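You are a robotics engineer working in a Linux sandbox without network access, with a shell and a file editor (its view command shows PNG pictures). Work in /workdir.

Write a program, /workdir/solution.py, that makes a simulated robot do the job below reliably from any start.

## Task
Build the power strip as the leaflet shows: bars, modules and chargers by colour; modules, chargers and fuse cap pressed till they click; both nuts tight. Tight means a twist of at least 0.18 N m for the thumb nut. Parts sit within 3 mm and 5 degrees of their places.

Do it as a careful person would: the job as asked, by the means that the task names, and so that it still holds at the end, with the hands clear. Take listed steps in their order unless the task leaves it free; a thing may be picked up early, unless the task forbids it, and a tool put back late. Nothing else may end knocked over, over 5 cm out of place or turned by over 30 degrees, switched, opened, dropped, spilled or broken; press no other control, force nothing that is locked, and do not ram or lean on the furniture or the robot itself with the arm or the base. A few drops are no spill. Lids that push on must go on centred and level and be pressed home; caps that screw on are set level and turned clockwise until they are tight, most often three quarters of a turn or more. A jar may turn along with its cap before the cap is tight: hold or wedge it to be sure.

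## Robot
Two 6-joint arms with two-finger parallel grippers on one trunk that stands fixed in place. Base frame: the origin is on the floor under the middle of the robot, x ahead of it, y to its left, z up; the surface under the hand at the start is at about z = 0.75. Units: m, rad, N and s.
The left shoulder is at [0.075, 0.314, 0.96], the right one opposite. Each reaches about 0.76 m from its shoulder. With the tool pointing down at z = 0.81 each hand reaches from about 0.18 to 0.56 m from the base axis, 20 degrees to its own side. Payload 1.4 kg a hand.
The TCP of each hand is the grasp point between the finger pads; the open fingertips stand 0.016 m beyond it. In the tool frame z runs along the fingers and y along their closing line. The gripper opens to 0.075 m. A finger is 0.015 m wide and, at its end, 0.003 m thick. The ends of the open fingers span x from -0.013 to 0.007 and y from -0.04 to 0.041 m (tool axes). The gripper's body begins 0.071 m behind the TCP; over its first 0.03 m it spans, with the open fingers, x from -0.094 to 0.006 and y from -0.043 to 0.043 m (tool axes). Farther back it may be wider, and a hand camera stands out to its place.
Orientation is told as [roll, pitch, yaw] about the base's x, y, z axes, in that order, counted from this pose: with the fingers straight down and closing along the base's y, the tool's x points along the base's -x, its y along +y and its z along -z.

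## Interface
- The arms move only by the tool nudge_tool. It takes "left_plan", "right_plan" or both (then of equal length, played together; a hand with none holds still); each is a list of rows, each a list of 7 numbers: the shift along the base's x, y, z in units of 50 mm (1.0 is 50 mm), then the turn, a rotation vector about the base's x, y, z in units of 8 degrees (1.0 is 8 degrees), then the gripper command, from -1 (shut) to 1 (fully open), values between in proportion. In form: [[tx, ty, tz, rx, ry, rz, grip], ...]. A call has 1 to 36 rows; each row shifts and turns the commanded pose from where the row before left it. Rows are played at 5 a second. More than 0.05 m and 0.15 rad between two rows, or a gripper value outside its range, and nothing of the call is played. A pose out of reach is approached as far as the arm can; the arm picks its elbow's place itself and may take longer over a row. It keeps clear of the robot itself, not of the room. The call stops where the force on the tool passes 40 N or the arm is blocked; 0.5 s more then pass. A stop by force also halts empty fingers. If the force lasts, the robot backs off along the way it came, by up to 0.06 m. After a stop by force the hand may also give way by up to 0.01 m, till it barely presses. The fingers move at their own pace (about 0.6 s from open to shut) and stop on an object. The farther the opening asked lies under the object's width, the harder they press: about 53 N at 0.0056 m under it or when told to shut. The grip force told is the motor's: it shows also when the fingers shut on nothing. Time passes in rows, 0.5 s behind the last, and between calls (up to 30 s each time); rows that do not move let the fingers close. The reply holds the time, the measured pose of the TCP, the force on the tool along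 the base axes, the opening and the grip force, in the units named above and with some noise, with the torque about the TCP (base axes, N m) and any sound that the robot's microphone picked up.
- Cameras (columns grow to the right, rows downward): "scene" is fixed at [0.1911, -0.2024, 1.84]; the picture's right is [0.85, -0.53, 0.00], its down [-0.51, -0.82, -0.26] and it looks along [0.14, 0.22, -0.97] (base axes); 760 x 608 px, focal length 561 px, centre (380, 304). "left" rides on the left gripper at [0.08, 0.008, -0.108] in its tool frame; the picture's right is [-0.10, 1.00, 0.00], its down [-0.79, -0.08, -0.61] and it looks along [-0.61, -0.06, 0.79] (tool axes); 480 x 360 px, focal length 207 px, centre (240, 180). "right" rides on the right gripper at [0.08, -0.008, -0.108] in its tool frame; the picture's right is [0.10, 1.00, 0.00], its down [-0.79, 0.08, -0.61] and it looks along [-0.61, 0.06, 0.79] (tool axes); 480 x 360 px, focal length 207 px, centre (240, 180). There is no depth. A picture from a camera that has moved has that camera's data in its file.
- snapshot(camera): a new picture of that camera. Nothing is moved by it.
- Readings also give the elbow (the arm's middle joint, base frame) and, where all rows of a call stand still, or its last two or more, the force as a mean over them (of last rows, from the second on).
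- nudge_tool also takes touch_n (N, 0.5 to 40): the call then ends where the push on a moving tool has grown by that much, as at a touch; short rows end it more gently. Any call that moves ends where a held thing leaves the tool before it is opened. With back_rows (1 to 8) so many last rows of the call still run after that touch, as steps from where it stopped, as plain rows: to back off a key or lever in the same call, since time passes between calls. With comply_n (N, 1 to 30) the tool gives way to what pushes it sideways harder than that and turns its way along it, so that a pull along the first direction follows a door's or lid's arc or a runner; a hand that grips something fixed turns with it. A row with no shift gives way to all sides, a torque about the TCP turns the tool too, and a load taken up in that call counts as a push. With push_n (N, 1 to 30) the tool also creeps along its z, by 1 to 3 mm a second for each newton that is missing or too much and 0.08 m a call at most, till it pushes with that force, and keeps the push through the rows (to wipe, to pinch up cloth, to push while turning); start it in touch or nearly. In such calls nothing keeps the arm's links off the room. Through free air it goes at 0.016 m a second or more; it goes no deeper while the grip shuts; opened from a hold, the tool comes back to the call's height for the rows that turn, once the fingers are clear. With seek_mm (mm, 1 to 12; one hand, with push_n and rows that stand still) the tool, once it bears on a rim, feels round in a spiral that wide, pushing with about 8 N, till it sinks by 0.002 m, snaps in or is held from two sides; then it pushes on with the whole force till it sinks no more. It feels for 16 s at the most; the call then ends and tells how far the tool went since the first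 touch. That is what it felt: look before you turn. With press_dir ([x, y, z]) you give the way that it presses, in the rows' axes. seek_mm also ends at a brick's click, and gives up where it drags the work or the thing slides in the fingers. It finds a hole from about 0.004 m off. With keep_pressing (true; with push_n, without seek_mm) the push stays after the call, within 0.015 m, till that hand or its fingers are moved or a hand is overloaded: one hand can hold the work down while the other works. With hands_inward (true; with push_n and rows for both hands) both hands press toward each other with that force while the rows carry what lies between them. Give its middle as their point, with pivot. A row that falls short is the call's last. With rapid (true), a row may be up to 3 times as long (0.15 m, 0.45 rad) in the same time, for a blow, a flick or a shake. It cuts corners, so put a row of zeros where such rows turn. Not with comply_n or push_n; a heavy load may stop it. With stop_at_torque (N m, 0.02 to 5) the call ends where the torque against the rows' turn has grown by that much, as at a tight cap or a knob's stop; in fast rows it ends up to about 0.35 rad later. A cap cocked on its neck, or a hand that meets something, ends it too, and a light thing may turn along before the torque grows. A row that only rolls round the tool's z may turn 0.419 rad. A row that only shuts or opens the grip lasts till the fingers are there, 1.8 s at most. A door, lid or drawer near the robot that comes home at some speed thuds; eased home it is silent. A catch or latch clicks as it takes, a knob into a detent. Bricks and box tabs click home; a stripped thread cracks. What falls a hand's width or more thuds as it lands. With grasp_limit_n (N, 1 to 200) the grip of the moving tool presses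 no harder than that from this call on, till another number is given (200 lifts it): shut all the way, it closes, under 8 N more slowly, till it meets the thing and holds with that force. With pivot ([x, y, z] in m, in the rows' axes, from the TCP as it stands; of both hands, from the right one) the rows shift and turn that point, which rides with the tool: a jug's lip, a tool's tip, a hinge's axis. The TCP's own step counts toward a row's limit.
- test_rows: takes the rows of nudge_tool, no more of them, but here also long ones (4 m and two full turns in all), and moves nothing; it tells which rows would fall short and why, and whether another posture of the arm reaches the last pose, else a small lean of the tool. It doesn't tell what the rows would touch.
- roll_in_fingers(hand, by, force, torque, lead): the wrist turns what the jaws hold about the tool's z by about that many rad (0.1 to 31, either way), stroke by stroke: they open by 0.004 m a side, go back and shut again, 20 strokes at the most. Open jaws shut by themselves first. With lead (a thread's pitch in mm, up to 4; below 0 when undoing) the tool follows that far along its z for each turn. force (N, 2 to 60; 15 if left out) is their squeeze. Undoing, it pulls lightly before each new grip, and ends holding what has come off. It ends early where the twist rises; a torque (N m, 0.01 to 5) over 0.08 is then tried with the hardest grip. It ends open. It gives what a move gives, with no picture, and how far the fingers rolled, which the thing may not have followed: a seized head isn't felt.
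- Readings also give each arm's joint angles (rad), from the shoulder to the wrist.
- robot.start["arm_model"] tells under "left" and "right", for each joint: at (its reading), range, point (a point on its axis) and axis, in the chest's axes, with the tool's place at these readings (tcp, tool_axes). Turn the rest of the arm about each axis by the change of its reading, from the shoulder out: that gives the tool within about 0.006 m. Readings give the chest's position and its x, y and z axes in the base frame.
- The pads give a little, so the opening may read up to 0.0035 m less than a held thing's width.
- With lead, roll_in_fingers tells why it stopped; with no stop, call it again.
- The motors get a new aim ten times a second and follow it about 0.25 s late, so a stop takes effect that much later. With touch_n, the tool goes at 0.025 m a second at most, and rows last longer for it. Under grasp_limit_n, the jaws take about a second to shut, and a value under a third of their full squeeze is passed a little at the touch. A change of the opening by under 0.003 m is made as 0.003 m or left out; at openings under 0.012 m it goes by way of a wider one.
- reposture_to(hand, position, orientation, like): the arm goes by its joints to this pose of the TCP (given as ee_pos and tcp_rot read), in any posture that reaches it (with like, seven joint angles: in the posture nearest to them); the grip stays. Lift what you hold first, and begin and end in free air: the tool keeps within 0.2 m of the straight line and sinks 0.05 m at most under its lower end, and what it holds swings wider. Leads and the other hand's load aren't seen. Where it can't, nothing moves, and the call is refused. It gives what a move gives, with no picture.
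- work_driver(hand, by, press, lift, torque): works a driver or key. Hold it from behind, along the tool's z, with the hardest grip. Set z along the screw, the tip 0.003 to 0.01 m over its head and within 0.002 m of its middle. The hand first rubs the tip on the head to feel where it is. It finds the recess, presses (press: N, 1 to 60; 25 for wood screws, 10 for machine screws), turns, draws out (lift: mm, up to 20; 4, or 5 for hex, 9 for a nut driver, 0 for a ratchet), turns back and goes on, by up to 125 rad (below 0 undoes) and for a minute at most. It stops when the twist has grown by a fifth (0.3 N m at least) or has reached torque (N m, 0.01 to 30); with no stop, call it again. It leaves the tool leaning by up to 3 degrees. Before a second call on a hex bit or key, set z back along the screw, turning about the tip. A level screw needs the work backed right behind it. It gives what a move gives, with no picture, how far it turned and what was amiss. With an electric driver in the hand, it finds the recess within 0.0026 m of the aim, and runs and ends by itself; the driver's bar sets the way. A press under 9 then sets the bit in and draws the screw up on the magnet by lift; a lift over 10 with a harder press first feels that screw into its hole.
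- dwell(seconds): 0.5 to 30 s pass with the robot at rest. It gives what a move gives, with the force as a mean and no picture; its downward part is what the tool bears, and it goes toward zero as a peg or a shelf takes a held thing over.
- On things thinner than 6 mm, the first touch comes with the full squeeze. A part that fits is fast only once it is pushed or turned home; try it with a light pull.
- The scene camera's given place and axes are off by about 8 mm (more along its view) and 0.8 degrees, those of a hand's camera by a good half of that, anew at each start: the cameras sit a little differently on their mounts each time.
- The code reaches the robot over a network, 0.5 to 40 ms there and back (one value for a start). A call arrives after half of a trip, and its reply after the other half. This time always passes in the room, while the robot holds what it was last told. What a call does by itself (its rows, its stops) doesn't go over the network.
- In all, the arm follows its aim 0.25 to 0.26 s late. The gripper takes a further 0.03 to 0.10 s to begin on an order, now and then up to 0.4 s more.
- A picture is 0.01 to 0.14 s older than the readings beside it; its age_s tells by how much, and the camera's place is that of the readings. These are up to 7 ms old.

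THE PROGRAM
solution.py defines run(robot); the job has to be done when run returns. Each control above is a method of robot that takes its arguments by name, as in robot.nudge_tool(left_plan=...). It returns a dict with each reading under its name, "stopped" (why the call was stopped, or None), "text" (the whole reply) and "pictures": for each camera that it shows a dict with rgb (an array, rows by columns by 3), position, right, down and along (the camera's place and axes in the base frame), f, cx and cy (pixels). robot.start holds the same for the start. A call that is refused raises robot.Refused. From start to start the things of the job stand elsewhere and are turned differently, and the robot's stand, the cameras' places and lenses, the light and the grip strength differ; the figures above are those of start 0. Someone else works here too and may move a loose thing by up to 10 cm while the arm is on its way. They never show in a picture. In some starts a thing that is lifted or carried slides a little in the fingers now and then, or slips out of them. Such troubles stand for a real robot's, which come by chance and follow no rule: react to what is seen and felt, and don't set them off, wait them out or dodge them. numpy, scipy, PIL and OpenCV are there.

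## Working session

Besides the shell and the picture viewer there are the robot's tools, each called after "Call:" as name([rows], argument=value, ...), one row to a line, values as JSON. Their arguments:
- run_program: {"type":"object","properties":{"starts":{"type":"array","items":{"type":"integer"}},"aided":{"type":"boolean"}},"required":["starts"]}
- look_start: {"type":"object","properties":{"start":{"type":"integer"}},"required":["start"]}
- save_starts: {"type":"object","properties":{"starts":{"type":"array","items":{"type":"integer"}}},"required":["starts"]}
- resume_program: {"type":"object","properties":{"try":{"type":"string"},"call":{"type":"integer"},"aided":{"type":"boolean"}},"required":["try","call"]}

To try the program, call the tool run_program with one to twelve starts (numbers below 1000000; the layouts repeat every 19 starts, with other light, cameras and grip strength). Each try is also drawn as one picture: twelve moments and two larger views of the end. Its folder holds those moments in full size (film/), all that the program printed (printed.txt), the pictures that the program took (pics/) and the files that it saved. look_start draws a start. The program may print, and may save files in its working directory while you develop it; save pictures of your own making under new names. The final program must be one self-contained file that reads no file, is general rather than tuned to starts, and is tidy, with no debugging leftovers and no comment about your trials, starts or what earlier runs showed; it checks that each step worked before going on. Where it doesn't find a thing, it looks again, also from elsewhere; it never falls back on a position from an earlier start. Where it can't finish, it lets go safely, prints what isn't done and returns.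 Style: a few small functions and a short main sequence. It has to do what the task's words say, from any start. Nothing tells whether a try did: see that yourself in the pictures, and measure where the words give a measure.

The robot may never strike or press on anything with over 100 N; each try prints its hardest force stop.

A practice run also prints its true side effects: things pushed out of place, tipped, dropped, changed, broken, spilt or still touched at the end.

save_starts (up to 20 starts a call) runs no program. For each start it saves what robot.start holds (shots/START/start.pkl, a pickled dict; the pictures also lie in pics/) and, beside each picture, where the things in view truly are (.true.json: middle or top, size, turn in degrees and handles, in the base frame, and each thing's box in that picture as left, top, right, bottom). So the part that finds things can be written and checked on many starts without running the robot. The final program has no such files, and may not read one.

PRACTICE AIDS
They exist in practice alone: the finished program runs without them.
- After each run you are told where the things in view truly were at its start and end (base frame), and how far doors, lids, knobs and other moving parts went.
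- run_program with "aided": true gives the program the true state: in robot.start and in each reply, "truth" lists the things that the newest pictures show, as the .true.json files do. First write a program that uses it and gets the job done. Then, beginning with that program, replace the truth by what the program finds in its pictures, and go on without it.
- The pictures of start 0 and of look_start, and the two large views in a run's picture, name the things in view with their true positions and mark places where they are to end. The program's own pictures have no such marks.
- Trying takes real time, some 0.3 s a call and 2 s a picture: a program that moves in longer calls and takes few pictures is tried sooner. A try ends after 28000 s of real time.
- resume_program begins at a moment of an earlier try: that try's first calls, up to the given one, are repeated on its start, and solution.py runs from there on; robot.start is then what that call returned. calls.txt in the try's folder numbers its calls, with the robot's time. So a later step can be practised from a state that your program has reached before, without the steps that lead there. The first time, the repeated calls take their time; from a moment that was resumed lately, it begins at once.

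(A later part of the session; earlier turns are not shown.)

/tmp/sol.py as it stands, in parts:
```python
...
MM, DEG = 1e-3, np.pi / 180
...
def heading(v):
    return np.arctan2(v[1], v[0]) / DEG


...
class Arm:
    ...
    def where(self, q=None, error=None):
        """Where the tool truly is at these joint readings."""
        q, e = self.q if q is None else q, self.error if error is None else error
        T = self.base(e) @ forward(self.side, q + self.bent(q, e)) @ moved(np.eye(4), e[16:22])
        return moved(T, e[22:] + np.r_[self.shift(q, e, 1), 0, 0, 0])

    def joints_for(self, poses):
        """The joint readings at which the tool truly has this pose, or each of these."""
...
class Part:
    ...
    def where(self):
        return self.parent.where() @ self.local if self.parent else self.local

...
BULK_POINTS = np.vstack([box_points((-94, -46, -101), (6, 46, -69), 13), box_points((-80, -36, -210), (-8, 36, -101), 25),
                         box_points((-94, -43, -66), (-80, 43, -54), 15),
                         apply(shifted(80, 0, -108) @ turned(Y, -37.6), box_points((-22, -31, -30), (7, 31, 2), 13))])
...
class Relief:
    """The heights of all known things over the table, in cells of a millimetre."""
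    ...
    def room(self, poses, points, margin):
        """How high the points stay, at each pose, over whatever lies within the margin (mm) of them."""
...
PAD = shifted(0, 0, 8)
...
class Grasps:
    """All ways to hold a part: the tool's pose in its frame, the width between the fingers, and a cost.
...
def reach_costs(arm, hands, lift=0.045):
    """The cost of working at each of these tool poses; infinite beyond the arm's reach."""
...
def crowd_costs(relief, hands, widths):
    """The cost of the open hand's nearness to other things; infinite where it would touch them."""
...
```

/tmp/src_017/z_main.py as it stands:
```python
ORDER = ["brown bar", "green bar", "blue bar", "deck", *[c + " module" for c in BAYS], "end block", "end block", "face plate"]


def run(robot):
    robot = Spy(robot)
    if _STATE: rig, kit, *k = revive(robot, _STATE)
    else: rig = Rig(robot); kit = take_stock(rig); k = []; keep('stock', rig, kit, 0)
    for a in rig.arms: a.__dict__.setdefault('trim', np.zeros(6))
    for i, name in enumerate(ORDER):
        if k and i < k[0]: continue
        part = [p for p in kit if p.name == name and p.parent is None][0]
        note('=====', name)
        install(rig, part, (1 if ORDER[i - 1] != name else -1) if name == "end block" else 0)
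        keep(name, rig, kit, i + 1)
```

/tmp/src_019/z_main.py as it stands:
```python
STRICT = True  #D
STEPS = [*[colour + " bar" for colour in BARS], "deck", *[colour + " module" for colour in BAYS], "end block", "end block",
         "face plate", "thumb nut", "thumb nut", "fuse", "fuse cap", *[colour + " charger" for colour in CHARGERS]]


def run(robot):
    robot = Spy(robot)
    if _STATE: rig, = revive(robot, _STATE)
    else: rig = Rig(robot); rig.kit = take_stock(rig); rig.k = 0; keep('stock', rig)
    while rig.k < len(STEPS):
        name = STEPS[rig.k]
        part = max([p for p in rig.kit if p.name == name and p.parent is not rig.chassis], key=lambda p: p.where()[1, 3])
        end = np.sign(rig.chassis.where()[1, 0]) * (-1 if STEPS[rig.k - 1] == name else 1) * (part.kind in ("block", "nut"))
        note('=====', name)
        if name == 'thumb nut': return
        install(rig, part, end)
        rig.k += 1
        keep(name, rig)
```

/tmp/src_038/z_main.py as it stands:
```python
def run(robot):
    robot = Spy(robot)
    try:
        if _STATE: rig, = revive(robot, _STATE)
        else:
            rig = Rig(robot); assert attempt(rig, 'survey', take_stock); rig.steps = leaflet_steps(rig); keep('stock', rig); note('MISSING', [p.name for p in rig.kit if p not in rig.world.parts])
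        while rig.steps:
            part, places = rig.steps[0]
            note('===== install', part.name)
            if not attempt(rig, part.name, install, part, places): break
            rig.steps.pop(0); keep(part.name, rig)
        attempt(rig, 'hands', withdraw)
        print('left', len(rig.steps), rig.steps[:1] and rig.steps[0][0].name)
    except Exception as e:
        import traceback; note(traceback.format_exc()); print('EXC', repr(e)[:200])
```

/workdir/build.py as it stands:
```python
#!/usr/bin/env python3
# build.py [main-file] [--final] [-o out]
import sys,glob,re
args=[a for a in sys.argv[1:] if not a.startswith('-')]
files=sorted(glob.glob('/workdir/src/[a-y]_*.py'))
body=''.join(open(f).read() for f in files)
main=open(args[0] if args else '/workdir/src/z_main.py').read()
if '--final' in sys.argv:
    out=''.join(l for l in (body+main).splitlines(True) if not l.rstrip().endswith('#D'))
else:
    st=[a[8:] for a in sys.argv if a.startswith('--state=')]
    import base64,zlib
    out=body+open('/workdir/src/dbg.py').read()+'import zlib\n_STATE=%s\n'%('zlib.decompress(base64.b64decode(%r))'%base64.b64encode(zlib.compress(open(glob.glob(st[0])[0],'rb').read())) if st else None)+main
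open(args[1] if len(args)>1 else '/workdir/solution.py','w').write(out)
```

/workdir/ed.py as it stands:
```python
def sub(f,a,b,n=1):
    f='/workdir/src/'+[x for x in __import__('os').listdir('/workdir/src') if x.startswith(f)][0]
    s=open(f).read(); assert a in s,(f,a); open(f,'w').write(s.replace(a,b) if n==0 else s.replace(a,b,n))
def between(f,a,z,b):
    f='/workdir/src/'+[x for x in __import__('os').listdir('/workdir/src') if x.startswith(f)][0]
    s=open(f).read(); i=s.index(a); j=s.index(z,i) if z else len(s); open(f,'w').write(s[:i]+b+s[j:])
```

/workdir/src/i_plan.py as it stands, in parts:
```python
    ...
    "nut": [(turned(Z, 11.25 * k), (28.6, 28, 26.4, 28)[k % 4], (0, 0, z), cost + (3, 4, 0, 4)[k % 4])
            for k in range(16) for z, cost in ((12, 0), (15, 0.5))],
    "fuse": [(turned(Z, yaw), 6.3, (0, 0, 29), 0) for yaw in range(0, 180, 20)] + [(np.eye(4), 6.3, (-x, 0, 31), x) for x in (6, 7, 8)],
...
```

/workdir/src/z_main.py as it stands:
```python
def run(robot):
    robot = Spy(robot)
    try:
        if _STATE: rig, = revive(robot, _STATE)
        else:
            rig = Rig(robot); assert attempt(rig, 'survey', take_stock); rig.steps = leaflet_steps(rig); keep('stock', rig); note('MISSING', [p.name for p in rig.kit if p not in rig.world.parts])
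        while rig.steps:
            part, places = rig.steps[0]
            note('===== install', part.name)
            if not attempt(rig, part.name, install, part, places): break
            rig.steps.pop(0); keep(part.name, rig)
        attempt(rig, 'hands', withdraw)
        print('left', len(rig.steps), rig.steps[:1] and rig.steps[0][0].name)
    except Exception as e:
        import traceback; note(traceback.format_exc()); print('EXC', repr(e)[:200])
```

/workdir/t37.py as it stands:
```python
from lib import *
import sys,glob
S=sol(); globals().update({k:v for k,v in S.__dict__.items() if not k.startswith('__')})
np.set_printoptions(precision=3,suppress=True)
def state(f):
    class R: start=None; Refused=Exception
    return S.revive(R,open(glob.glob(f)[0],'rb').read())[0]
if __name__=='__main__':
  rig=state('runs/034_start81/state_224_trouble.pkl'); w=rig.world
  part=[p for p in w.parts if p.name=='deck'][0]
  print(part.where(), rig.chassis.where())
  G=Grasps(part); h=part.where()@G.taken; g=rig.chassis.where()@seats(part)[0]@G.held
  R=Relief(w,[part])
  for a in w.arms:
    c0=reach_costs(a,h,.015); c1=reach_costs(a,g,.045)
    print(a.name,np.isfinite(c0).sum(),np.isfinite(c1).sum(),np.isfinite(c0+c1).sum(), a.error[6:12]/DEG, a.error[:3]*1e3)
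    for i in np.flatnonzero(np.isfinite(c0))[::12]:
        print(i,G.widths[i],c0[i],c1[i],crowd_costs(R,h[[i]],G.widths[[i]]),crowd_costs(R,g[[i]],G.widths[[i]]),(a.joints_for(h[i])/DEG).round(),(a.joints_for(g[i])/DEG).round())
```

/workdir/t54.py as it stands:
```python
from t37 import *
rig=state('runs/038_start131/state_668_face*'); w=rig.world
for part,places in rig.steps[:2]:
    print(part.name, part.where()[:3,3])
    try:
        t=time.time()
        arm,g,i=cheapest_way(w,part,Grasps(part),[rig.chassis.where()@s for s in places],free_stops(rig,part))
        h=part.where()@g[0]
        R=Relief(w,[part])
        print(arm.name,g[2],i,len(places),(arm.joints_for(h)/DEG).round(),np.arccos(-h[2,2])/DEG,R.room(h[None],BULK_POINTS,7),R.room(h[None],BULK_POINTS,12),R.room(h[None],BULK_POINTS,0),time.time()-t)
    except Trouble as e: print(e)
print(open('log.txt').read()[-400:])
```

View /workdir/v/a.png

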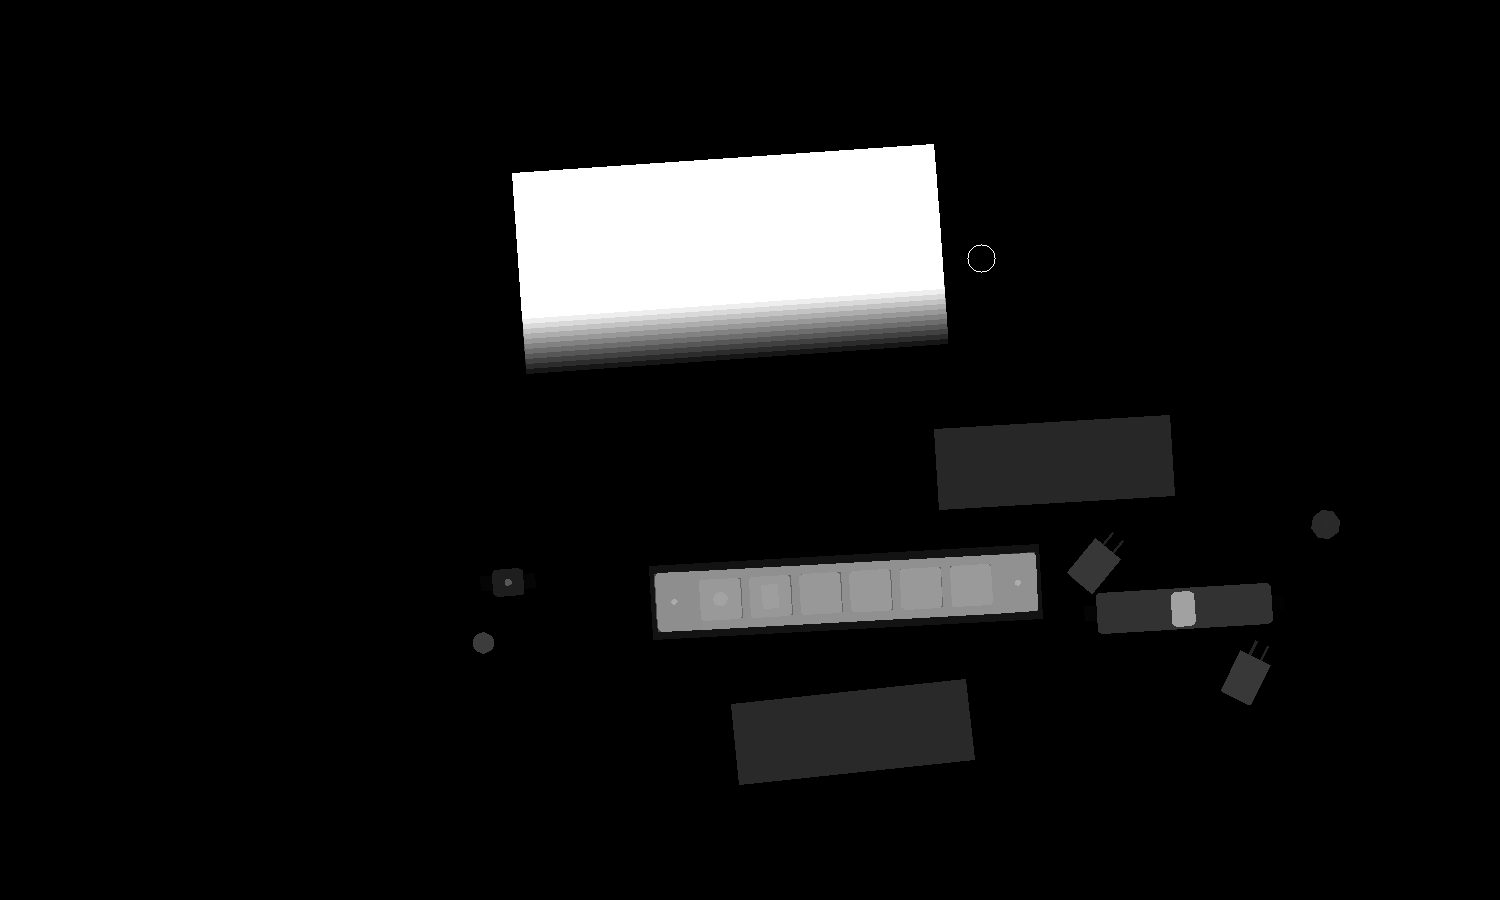

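```bash
cd /workdir && python3 - <<'E'
import cv2,numpy as np
a=cv2.imread('shots/17/pics/000_scene.png'); cv2.imwrite('v/b.png',cv2.resize(a[0:380,330:740],None,fx=2,fy=2,interpolation=cv2.INTER_CUBIC))
E
```

```text
(no output)
```

View /workdir/v/b.png

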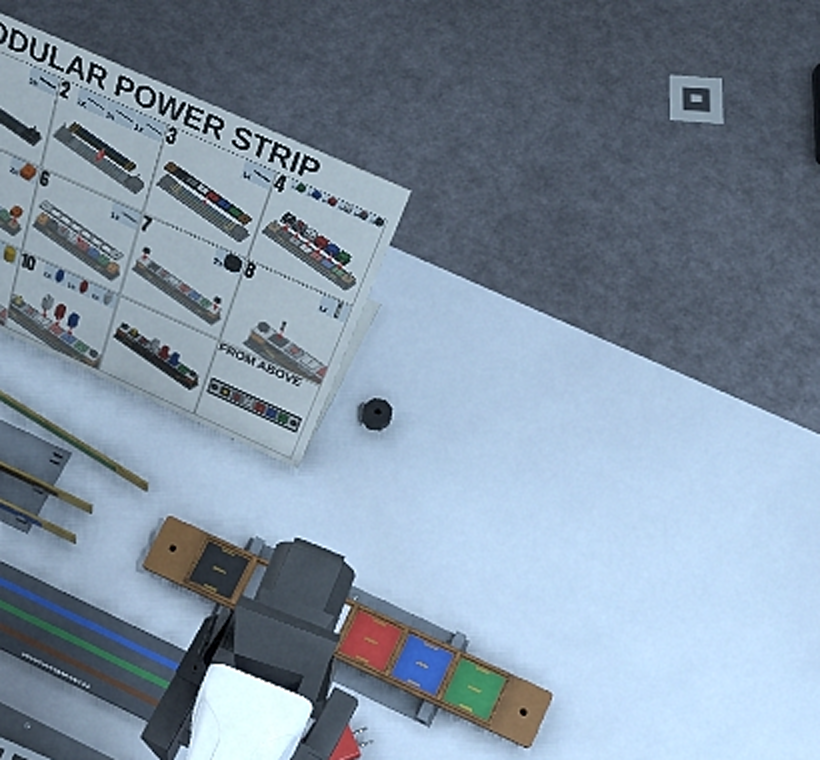

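```bash
cd /workdir && export OMP_NUM_THREADS=1 && python3 - <<'E'
from ed import *
sub('i_','for z, cost in ((12, 0), (15, 0.5))],','for z, cost in ((12, 0), (15, 0.5), (19, 3))],')
E
cat > t55.py <<'E'
from t37 import *
rig=state('runs/038_start131/state_668_face*'); w=rig.world
part=max([p for p in w.parts if p.kind=='nut'],key=lambda p:p.where()[0,3])
a=w.arms[1]
R=Relief(w,[part])
G=Grasps(part); h=part.where()@G.taken
q=a.joints_for(h); c0=reach_costs(a,h,.015)
for i in np.flatnonzero(np.isfinite(c0)):
    cc=crowd_costs(R,h[[i]],G.widths[[i]])
    if np.isfinite(cc): print(i,G.widths[i],((G.held[i]@PAD)[:3,3]*1e3).round(),round(np.arccos(-h[i,2,2])/DEG),round(heading(h[i,:3,2])),c0[i].round(1),cc,G.costs[i],max(m for m in range(0,40,2) if R.room(h[[i]],BULK_POINTS,m)>0),(q[i]/DEG).round())
E
python3 t54.py; python3 t55.py
```

```text
thumb nut [ 0.721 -0.212  0.75 ]
right 0.0286 28 24 [ 2. 75. 48.  7. 28. 19.] 56.98172741632417 [0.006] [-0.01] [0.006] 10.440128803253174
thumb nut [ 0.455 -0.556  0.75 ]
right 0.0264 11 24 [-34.  65.  53.  61.  -2. -19.] 3.4064535995100305 [0.079] [0.079] [0.079] 5.2522196769714355
way thumb nut 19.2682 [(1, 5423, 29), (0, 4284, 9)] 24 17
way thumb nut 3.0442 [(1, 4285, 12)] 24 2

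5283 0.0286 [ 0.  0. 15.] 57 36 3.6 [9.655] 3.5 6 [ 2. 75. 48.  6. 28. 19.]
5422 0.0286 [ 0.  0. 19.] 54 36 3.7 [10.039] 6.0 6 [ 2. 77. 41. 14. 27. 20.]
5423 0.0286 [ 0.  0. 19.] 57 36 3.6 [0.] 6.0 6 [ 2. 75. 48.  7. 28. 19.]
5456 0.0286 [-4.  4. 19.] 51 36 5.3 [11.302] 13.5 8 [ 2. 78. 37. 21. 26. 22.]
5703 0.028 [ 0.  0. 15.] 57 48 13.4 [9.982] 4.5 18 [-0. 84. 28. 23. 38. 30.]
5738 0.028 [-4.  3. 15.] 57 48 9.9 [9.986] 12.0 18 [-0. 83. 31. 22. 39. 30.]
5843 0.028 [ 0.  0. 19.] 57 48 13.2 [0.] 7.0 22 [-0. 84. 28. 23. 38. 30.]
5878 0.028 [-4.  3. 19.] 57 48 9.8 [0.] 14.5 18 [-0. 82. 31. 22. 39. 30.]
```

```bash
cd /workdir && export OMP_NUM_THREADS=1; ls runs/038_start121/state_* | sort -t_ -k3 -n | tail -12; ./st 038_start121 'install face plate' 70 'route|guess|see .* (end|thumb|chassis|deck)|module' 190
```

```text
runs/038_start121/state_514_over_black_module.pkl
runs/038_start121/state_539_black_module.pkl
runs/038_start121/state_553_over_end_block.pkl
runs/038_start121/state_581_end_block.pkl
runs/038_start121/state_593_over_end_block.pkl
runs/038_start121/state_621_end_block.pkl
runs/038_start121/state_624_trouble.pkl
runs/038_start121/state_636_trouble.pkl
runs/038_start121/state_648_trouble.pkl
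runs/038_start121/state_660_trouble.pkl
runs/038_start121/state_672_trouble.pkl
runs/038_start121/state_684_trouble.pkl
===== install face plate
way face plate 76.0509 [(1, 696, 5), (0, 141, 1)] 2 5
#622 804.7 l 21 at [259.3 479.6 950.6] lag [-7.4 -0.3 -0.6] F [0.3 0.3 0. ] w 19.5
#623 809.1 r 19 at [208.1 64.9 810.8] lag [-1.3 1.1 -2.3] F [-1.4 -2. 0.2] w 33.5 felt [11.3 12.2 2.9 3. -2.3 -0.3]
#624 shot 311 right
see right face plate 500 0.38 False [0. 0. 0. 0. 0. 0.]
TROUBLE face plate it is not where it was
KEEP 624 trouble RSS 310 cpu 160
#625 811.9 r 10 at [326.2 -76. 931. ] lag [2.6 -1.3 1.3] F [-0.3 -0.2 -0.9] w 33.5
#626 shot 312 right
#627 817.0 r 22 at [261.3 -479.3 949.2] lag [-1.6 -1.7 -0.2] F [0.2 0.9 0.4] w 33.5
#628 822.4 l 24 at [307.1 84.1 931.7] lag [-4.8 -2.2 -3. ] F [-0.9 0.8 -0.4] w 19.5 felt [10.7 -2.8 3.2 -1.9 -2.8 0.6]
#629 shot 313 left
#630 825.2 l 11 at [278.1 252.7 936.7] lag [-6.5 1.3 -2.3] F [1.4 -0.5 0.2] w 19.5
#631 shot 314 left
#632 830.9 l 25 at [464.8 52.4 940.6] lag [-6.8 -0.6 -3.4] F [-3. 1.9 -1.1] w 19.5 felt [26.2 -11.4 10.1 -3.8 -6.1 0.9]
#633 shot 315 left
discover face plate [0.2, 0.14, 0.14, 0.13, 0.13]
discover face plate [0.17, 0.13, 0.12, 0.12, 0.12]
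see left face plate 500 0.94 False [-0.3 0.7 0.4 0. 0. 0.3]
see left face plate 500 0.95 False [-0.2 -0.4 -0.4 0. 0.1 0. ]
see right face plate 230 0.99 False [0.6 -0.5 -1.1 0.1 -0. 0.1]
see left face plate 500 0.75 False [-0.6 0.7 0.3 -0. -0.4 -0. ]
see left face plate 500 0.88 False [0.1 -0.4 -0.4 0. -0. -0. ]
see right face plate 150 0.88 False [-0.3 -0.6 -0.2 0. -0. 0.1]
see right face plate 500 0.18 False [0. 0. 0. 0. 0. 0.]
see left face plate 500 0.33 False [0. 0. 0. 0. 0. 0.]
see left face plate 209 0.32 False [0. 0. 0. 0. 0. 0.]
see left face plate 463 0.48 False [0. 0. 0. 0. 0. 0.]
see right face plate 114 0.19 False [0. 0. 0. 0. 0. 0.]
see right face plate 500 0.15 False [0. 0. 0. 0. 0. 0.]
see left face plate 229 0.1 False [0. 0. 0. 0. 0. 0.]
see left face plate 500 0.94 False [-2. 1.5 -1. 0.2 -0. 0.3]
see left face plate 500 0.96 False [4.5 -0.2 -5.1 0. 0.2 0.1]
see right face plate 237 0.99 False [3.7 1.8 -4.9 0.1 0.1 0.2]
see left face plate 183 0.34 False [0. 0. 0. 0. 0. 0.]
see left face plate 447 0.48 False [0. 0. 0. 0. 0. 0.]
see right face plate 120 0.37 False [0. 0. 0. 0. 0. 0.]
see left face plate 500 0.36 False [0. 0. 0. 0. 0. 0.]
see right face plate 284 0.25 False [0. 0. 0. 0. 0. 0.]
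see left face plate 448 0.43 False [0. 0. 0. 0. 0. 0.]
see left face plate 500 0.8 False [0.8 -0.1 -2.1 0.6 0.4 0.6]
see left face plate 500 0.82 False [-1.2 3.7 -2.7 -0.2 -0.4 -0.3]
see right face plate 342 0.62 False [3.6 1.3 -2.5 0. 0.1 0.2]
see right face plate 500 0.15 False [0. 0. 0. 0. 0. 0.]
see left face plate 500 0.32 False [0. 0. 0. 0. 0. 0.]
way face plate 82.8845 [(1, 696, 5), (0, 141, 1)] 2 5
#634 841.7 l 22 at [260.7 478.8 950.5] lag [-6.2 -0.1 -2.2] F [0.4 -0.4 -0.8] w 19.5
#635 848.5 r 31 at [208.1 63.3 809.1] lag [-0.5 3. -1.6] F [-0.9 -1. 0.1] w 33.5
#636 shot 316 right
see right face plate 500 0.37 False [0. 0. 0. 0. 0. 0.]
TROUBLE face plate it is not where it was
KEEP 636 trouble RSS 310 cpu 167
#637 851.1 r 9 at [306.5 -71.3 940.2] lag [0.5 -1.9 2.3] F [0.7 0.4 -0.2] w 33.5
#638 shot 317 right
#639 856.4 r 23 at [259.7 -479.8 949.7] lag [-1.1 -1.6 0.1] F [0.4 0.1 0.1] w 33.5
#640 861.4 l 22 at [330.3 101.8 916.1] lag [-5.1 -1.9 -3.4] F [-1.7 0.9 -0.3] w 19.5 felt [16.1 -4.3 3.9 -1.7 -4.1 0.8]
#641 shot 318 left
#642 864.1 l 10 at [286.9 261.3 904.5] lag [-6.3 1.7 -2.3] F [1.1 -0.2 0.2] w 19.5
#643 shot 319 left
#644 869.2 l 22 at [478.9 102.2 926.9] lag [-4.9 0.1 -3.8] F [-0.9 0.6 -0. ] w 19.5 felt [11.4 -3.5 4.8 -1.4 -2.9 0.6]
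#645 shot 320 left
discover face plate [0.22, 0.15, 0.14, 0.14, 0.14]
discover face plate [0.16, 0.12, 0.12, 0.12, 0.12]
see right face plate 500 0.91 False [0.2 -0.6 -0.5 0. -0.4 0. ]
see left face plate 500 0.89 False [0.3 0.8 0.5 0.1 0.2 0.2]
see left face plate 207 0.99 False [0.3 0. -0.1 0. -0. 0. ]
see right face plate 500 0.85 False [0. -0.7 -0.5 0.1 -0.1 0.2]
see left face plate 500 0.76 False [0.3 0.8 0.6 0. 0. 0.1]
see left face plate 153 0.96 False [-0.1 -0. -0.4 0. -0.1 -0. ]
```

```bash
cd /workdir && export OMP_NUM_THREADS=1 && python3 t18.py 2>&1 | cut -c1-220 | tail -25
```

```text
L8
  green bar 7.2  | l w3 [0, 0, 3] ln24 r3 e44 w-68 -> ln23 r0 e62 w-41
L9
  brown bar 8.3  | l w3 [0, 0, 3] ln10 r-9 e44 w96 -> ln6 r0 e53 w-54
  green bar 13.9  | l w3 [0, 0, 3] ln21 r18 e43 w-80 -> ln12 r0 e53 w-57
  deck 11.1  | r w5 [0, 0, 14] ln23 r0 e43 w-11 -> ln24 r0 e62 w-35
L10
  green bar 17.1  | l w3 [0, 0, 3] ln24 r24 e41 w-90 -> ln0 r0 e61 w-58
  deck 14.4  | r w5 [0, -10, 14] ln35 r0 e61 w-17 -> ln36 r0 e45 w-38
L11
  brown bar 22.7  | l w3 [0, 0, 5] ln37 r30 e43 w-71 -> ln23 r0 e60 w-46
  green bar 12.7  | l w3 [0, 0, 3] ln26 r12 e40 w-65 -> ln23 r0 e51 w-47
  deck 8.6  | r w56 [0, 0, 2] ln8 r-9 e47 w84 -> ln9 r-9 e59 w50
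L14
  green bar 11.9  | l w3 [0, 0, 3] ln27 r12 e45 w-75 -> ln24 r0 e61 w-42
L17
  thumb nut 20.2  | r w28 [0, 0, 19] ln56 r0 e46 w20 -> ln57 r0 e107 w0 | l w26 [0, 0, 12] ln0 r0 e120 w-10 -> ln0 r0 e89 w0
L18
  brown bar 14.4  | l w3 [0, 0, 3] ln33 r15 e42 w-77 -> ln29 r0 e47 w-52
  green bar 24.9  | l w3 [64, 0, 3] ln35 r27 e43 w-81 -> ln23 r0 e47 w-59
  blue bar 13.2  | l w3 [64, 0, 3] ln30 r6 e45 w-85 -> ln29 r0 e44 w-61
  deck 13.3  | r w5 [0, 0, 14] ln35 r0 e45 w-10 -> ln35 r0 e73 w-25
  face plate 7.2  | r w58 [0, 0, 2] ln23 r0 e103 w-106 -> ln24 r0 e44 w-107
L2
  white charger 14.2  | r w33 [-4, 0, 28] ln45 r0 e121 w-3 -> ln45 r0 e115 w-114
```

```bash
cd /workdir && export OMP_NUM_THREADS=1 && cat sh.py | head -40; python3 sh.py 038_start121 311 313 -f
```

```text
#!/usr/bin/env python3
# sh.py run idx... [-s scale] [-c x0,y0,x1,y1] [-f (fit first)] [-n (no overlay)]
from lib import *
import sys,argparse,glob
ap=argparse.ArgumentParser(); ap.add_argument('run'); ap.add_argument('idx',nargs='+',type=int); ap.add_argument('-s',type=float,default=2); ap.add_argument('-c',default='0,0,480,360'); ap.add_argument('-f',action='store_true'); ap.add_argument('-n',action='store_true'); ap.add_argument('-k',type=int,default=2)
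a=ap.parse_args(); S=sol(); S.note=lambda *x:print(*[(y/S.doubt(1,1)) if isinstance(y,np.ndarray) and y.shape==(6,) else y for y in x])
run=glob.glob('runs/'+a.run+'*')[0][5:]
sh=shots(run); x0,y0,x1,y1=map(int,a.c.split(',')); ims=[]
for i in a.idx:
    d=sh[i]; w,arm,v=world_of(S,d,run)
    if a.f:
        class R: world=w; view=staticmethod(lambda arm:v); chassis=w.parts[0]
        S.look(R,arm)
    im=cv2.warpAffine(d['pic']['rgb'],np.float32([[a.s,0,-x0*a.s],[0,a.s,-y0*a.s]]),(int((x1-x0)*a.s),int((y1-y0)*a.s)),flags=cv2.INTER_CUBIC)
    C=arm.where()@arm.mount
    for p in [] if a.n else w.parts:
        L=S.inv(C)@p.where(); e=S.visible_edges(v,p.shape,L,w.scene(C,p))
        if not len(e.points): continue
        o,wt,_=e.offsets(L,1.5)
        for u,ok in zip((v.pixels(S.apply(L,e.points))-[x0,y0])*a.s,(wt>0)&(abs(o)<.9)): cv2.circle(im,tuple(np.round(u*8).astype(int)),5,(0,255,255) if ok else (255,0,255),-1,cv2.LINE_AA,3)
    cv2.putText(im,'%d #%d'%(i%len(sh),d['call']),(4,14),0,.5,(255,255,0))
    ims.append(im)
save('a.png',montage(ims,min(a.k,len(ims))))
see right face plate 286 0.8 False [-0.4 -1.4 -0.4  0.1 -0.  -0. ]
```

View /workdir/v/a.png

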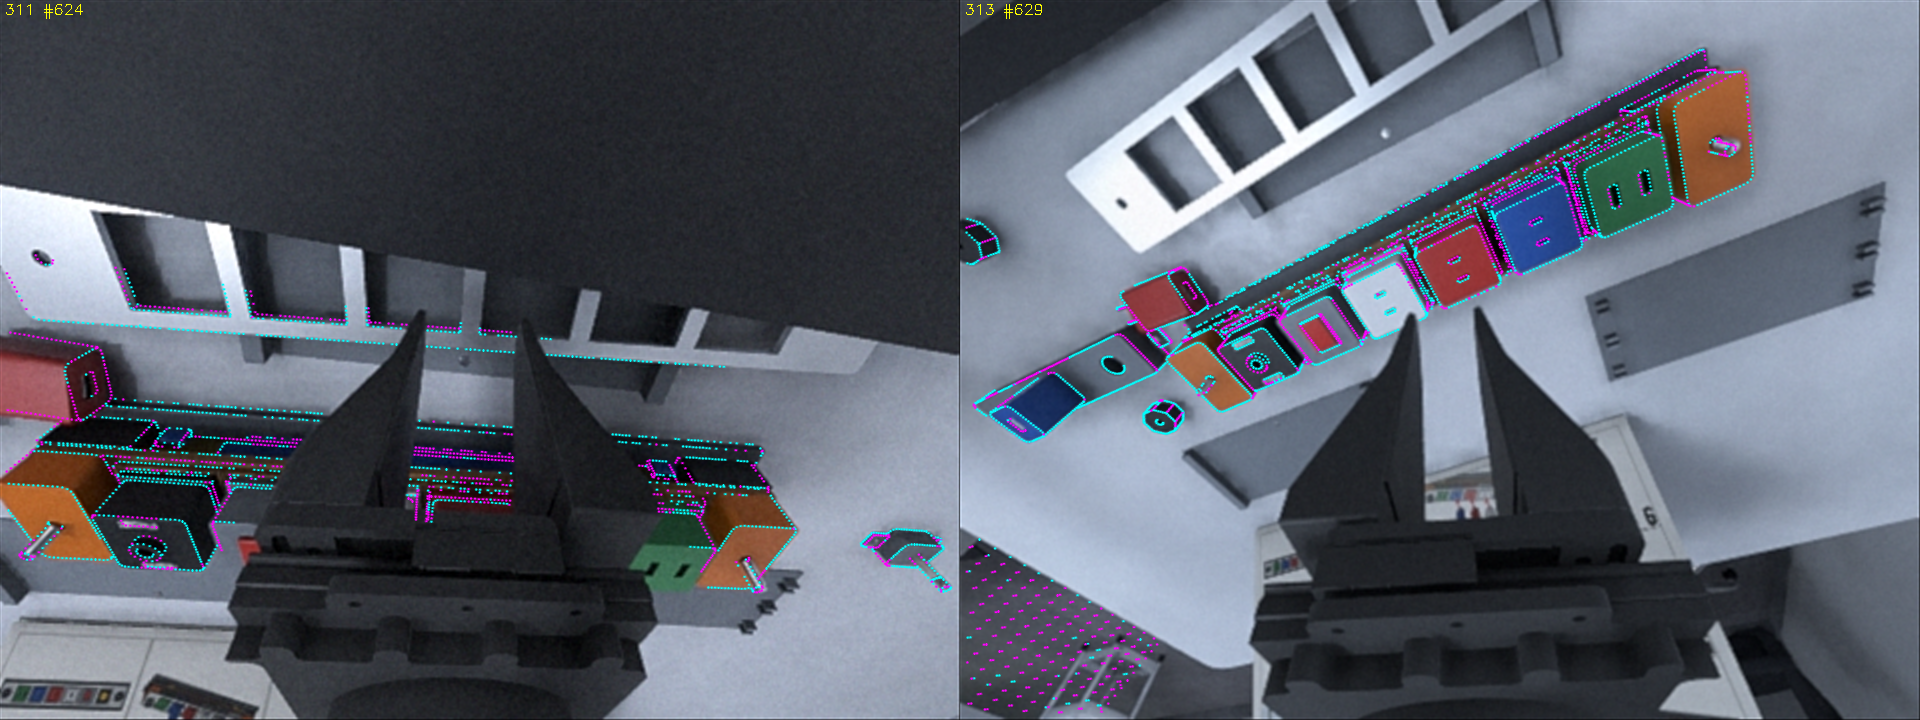

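```bash
cd /workdir && export OMP_NUM_THREADS=1 && python3 build.py && python3 -c "
import solution" && rm -rf /tmp/src_039 && cp -r src /tmp/src_039; df -h /workdir | tail -1; du -sh runs
```

```text
/dev/vda        252G  7.1G   75G   9% /
5.5G	runs
```

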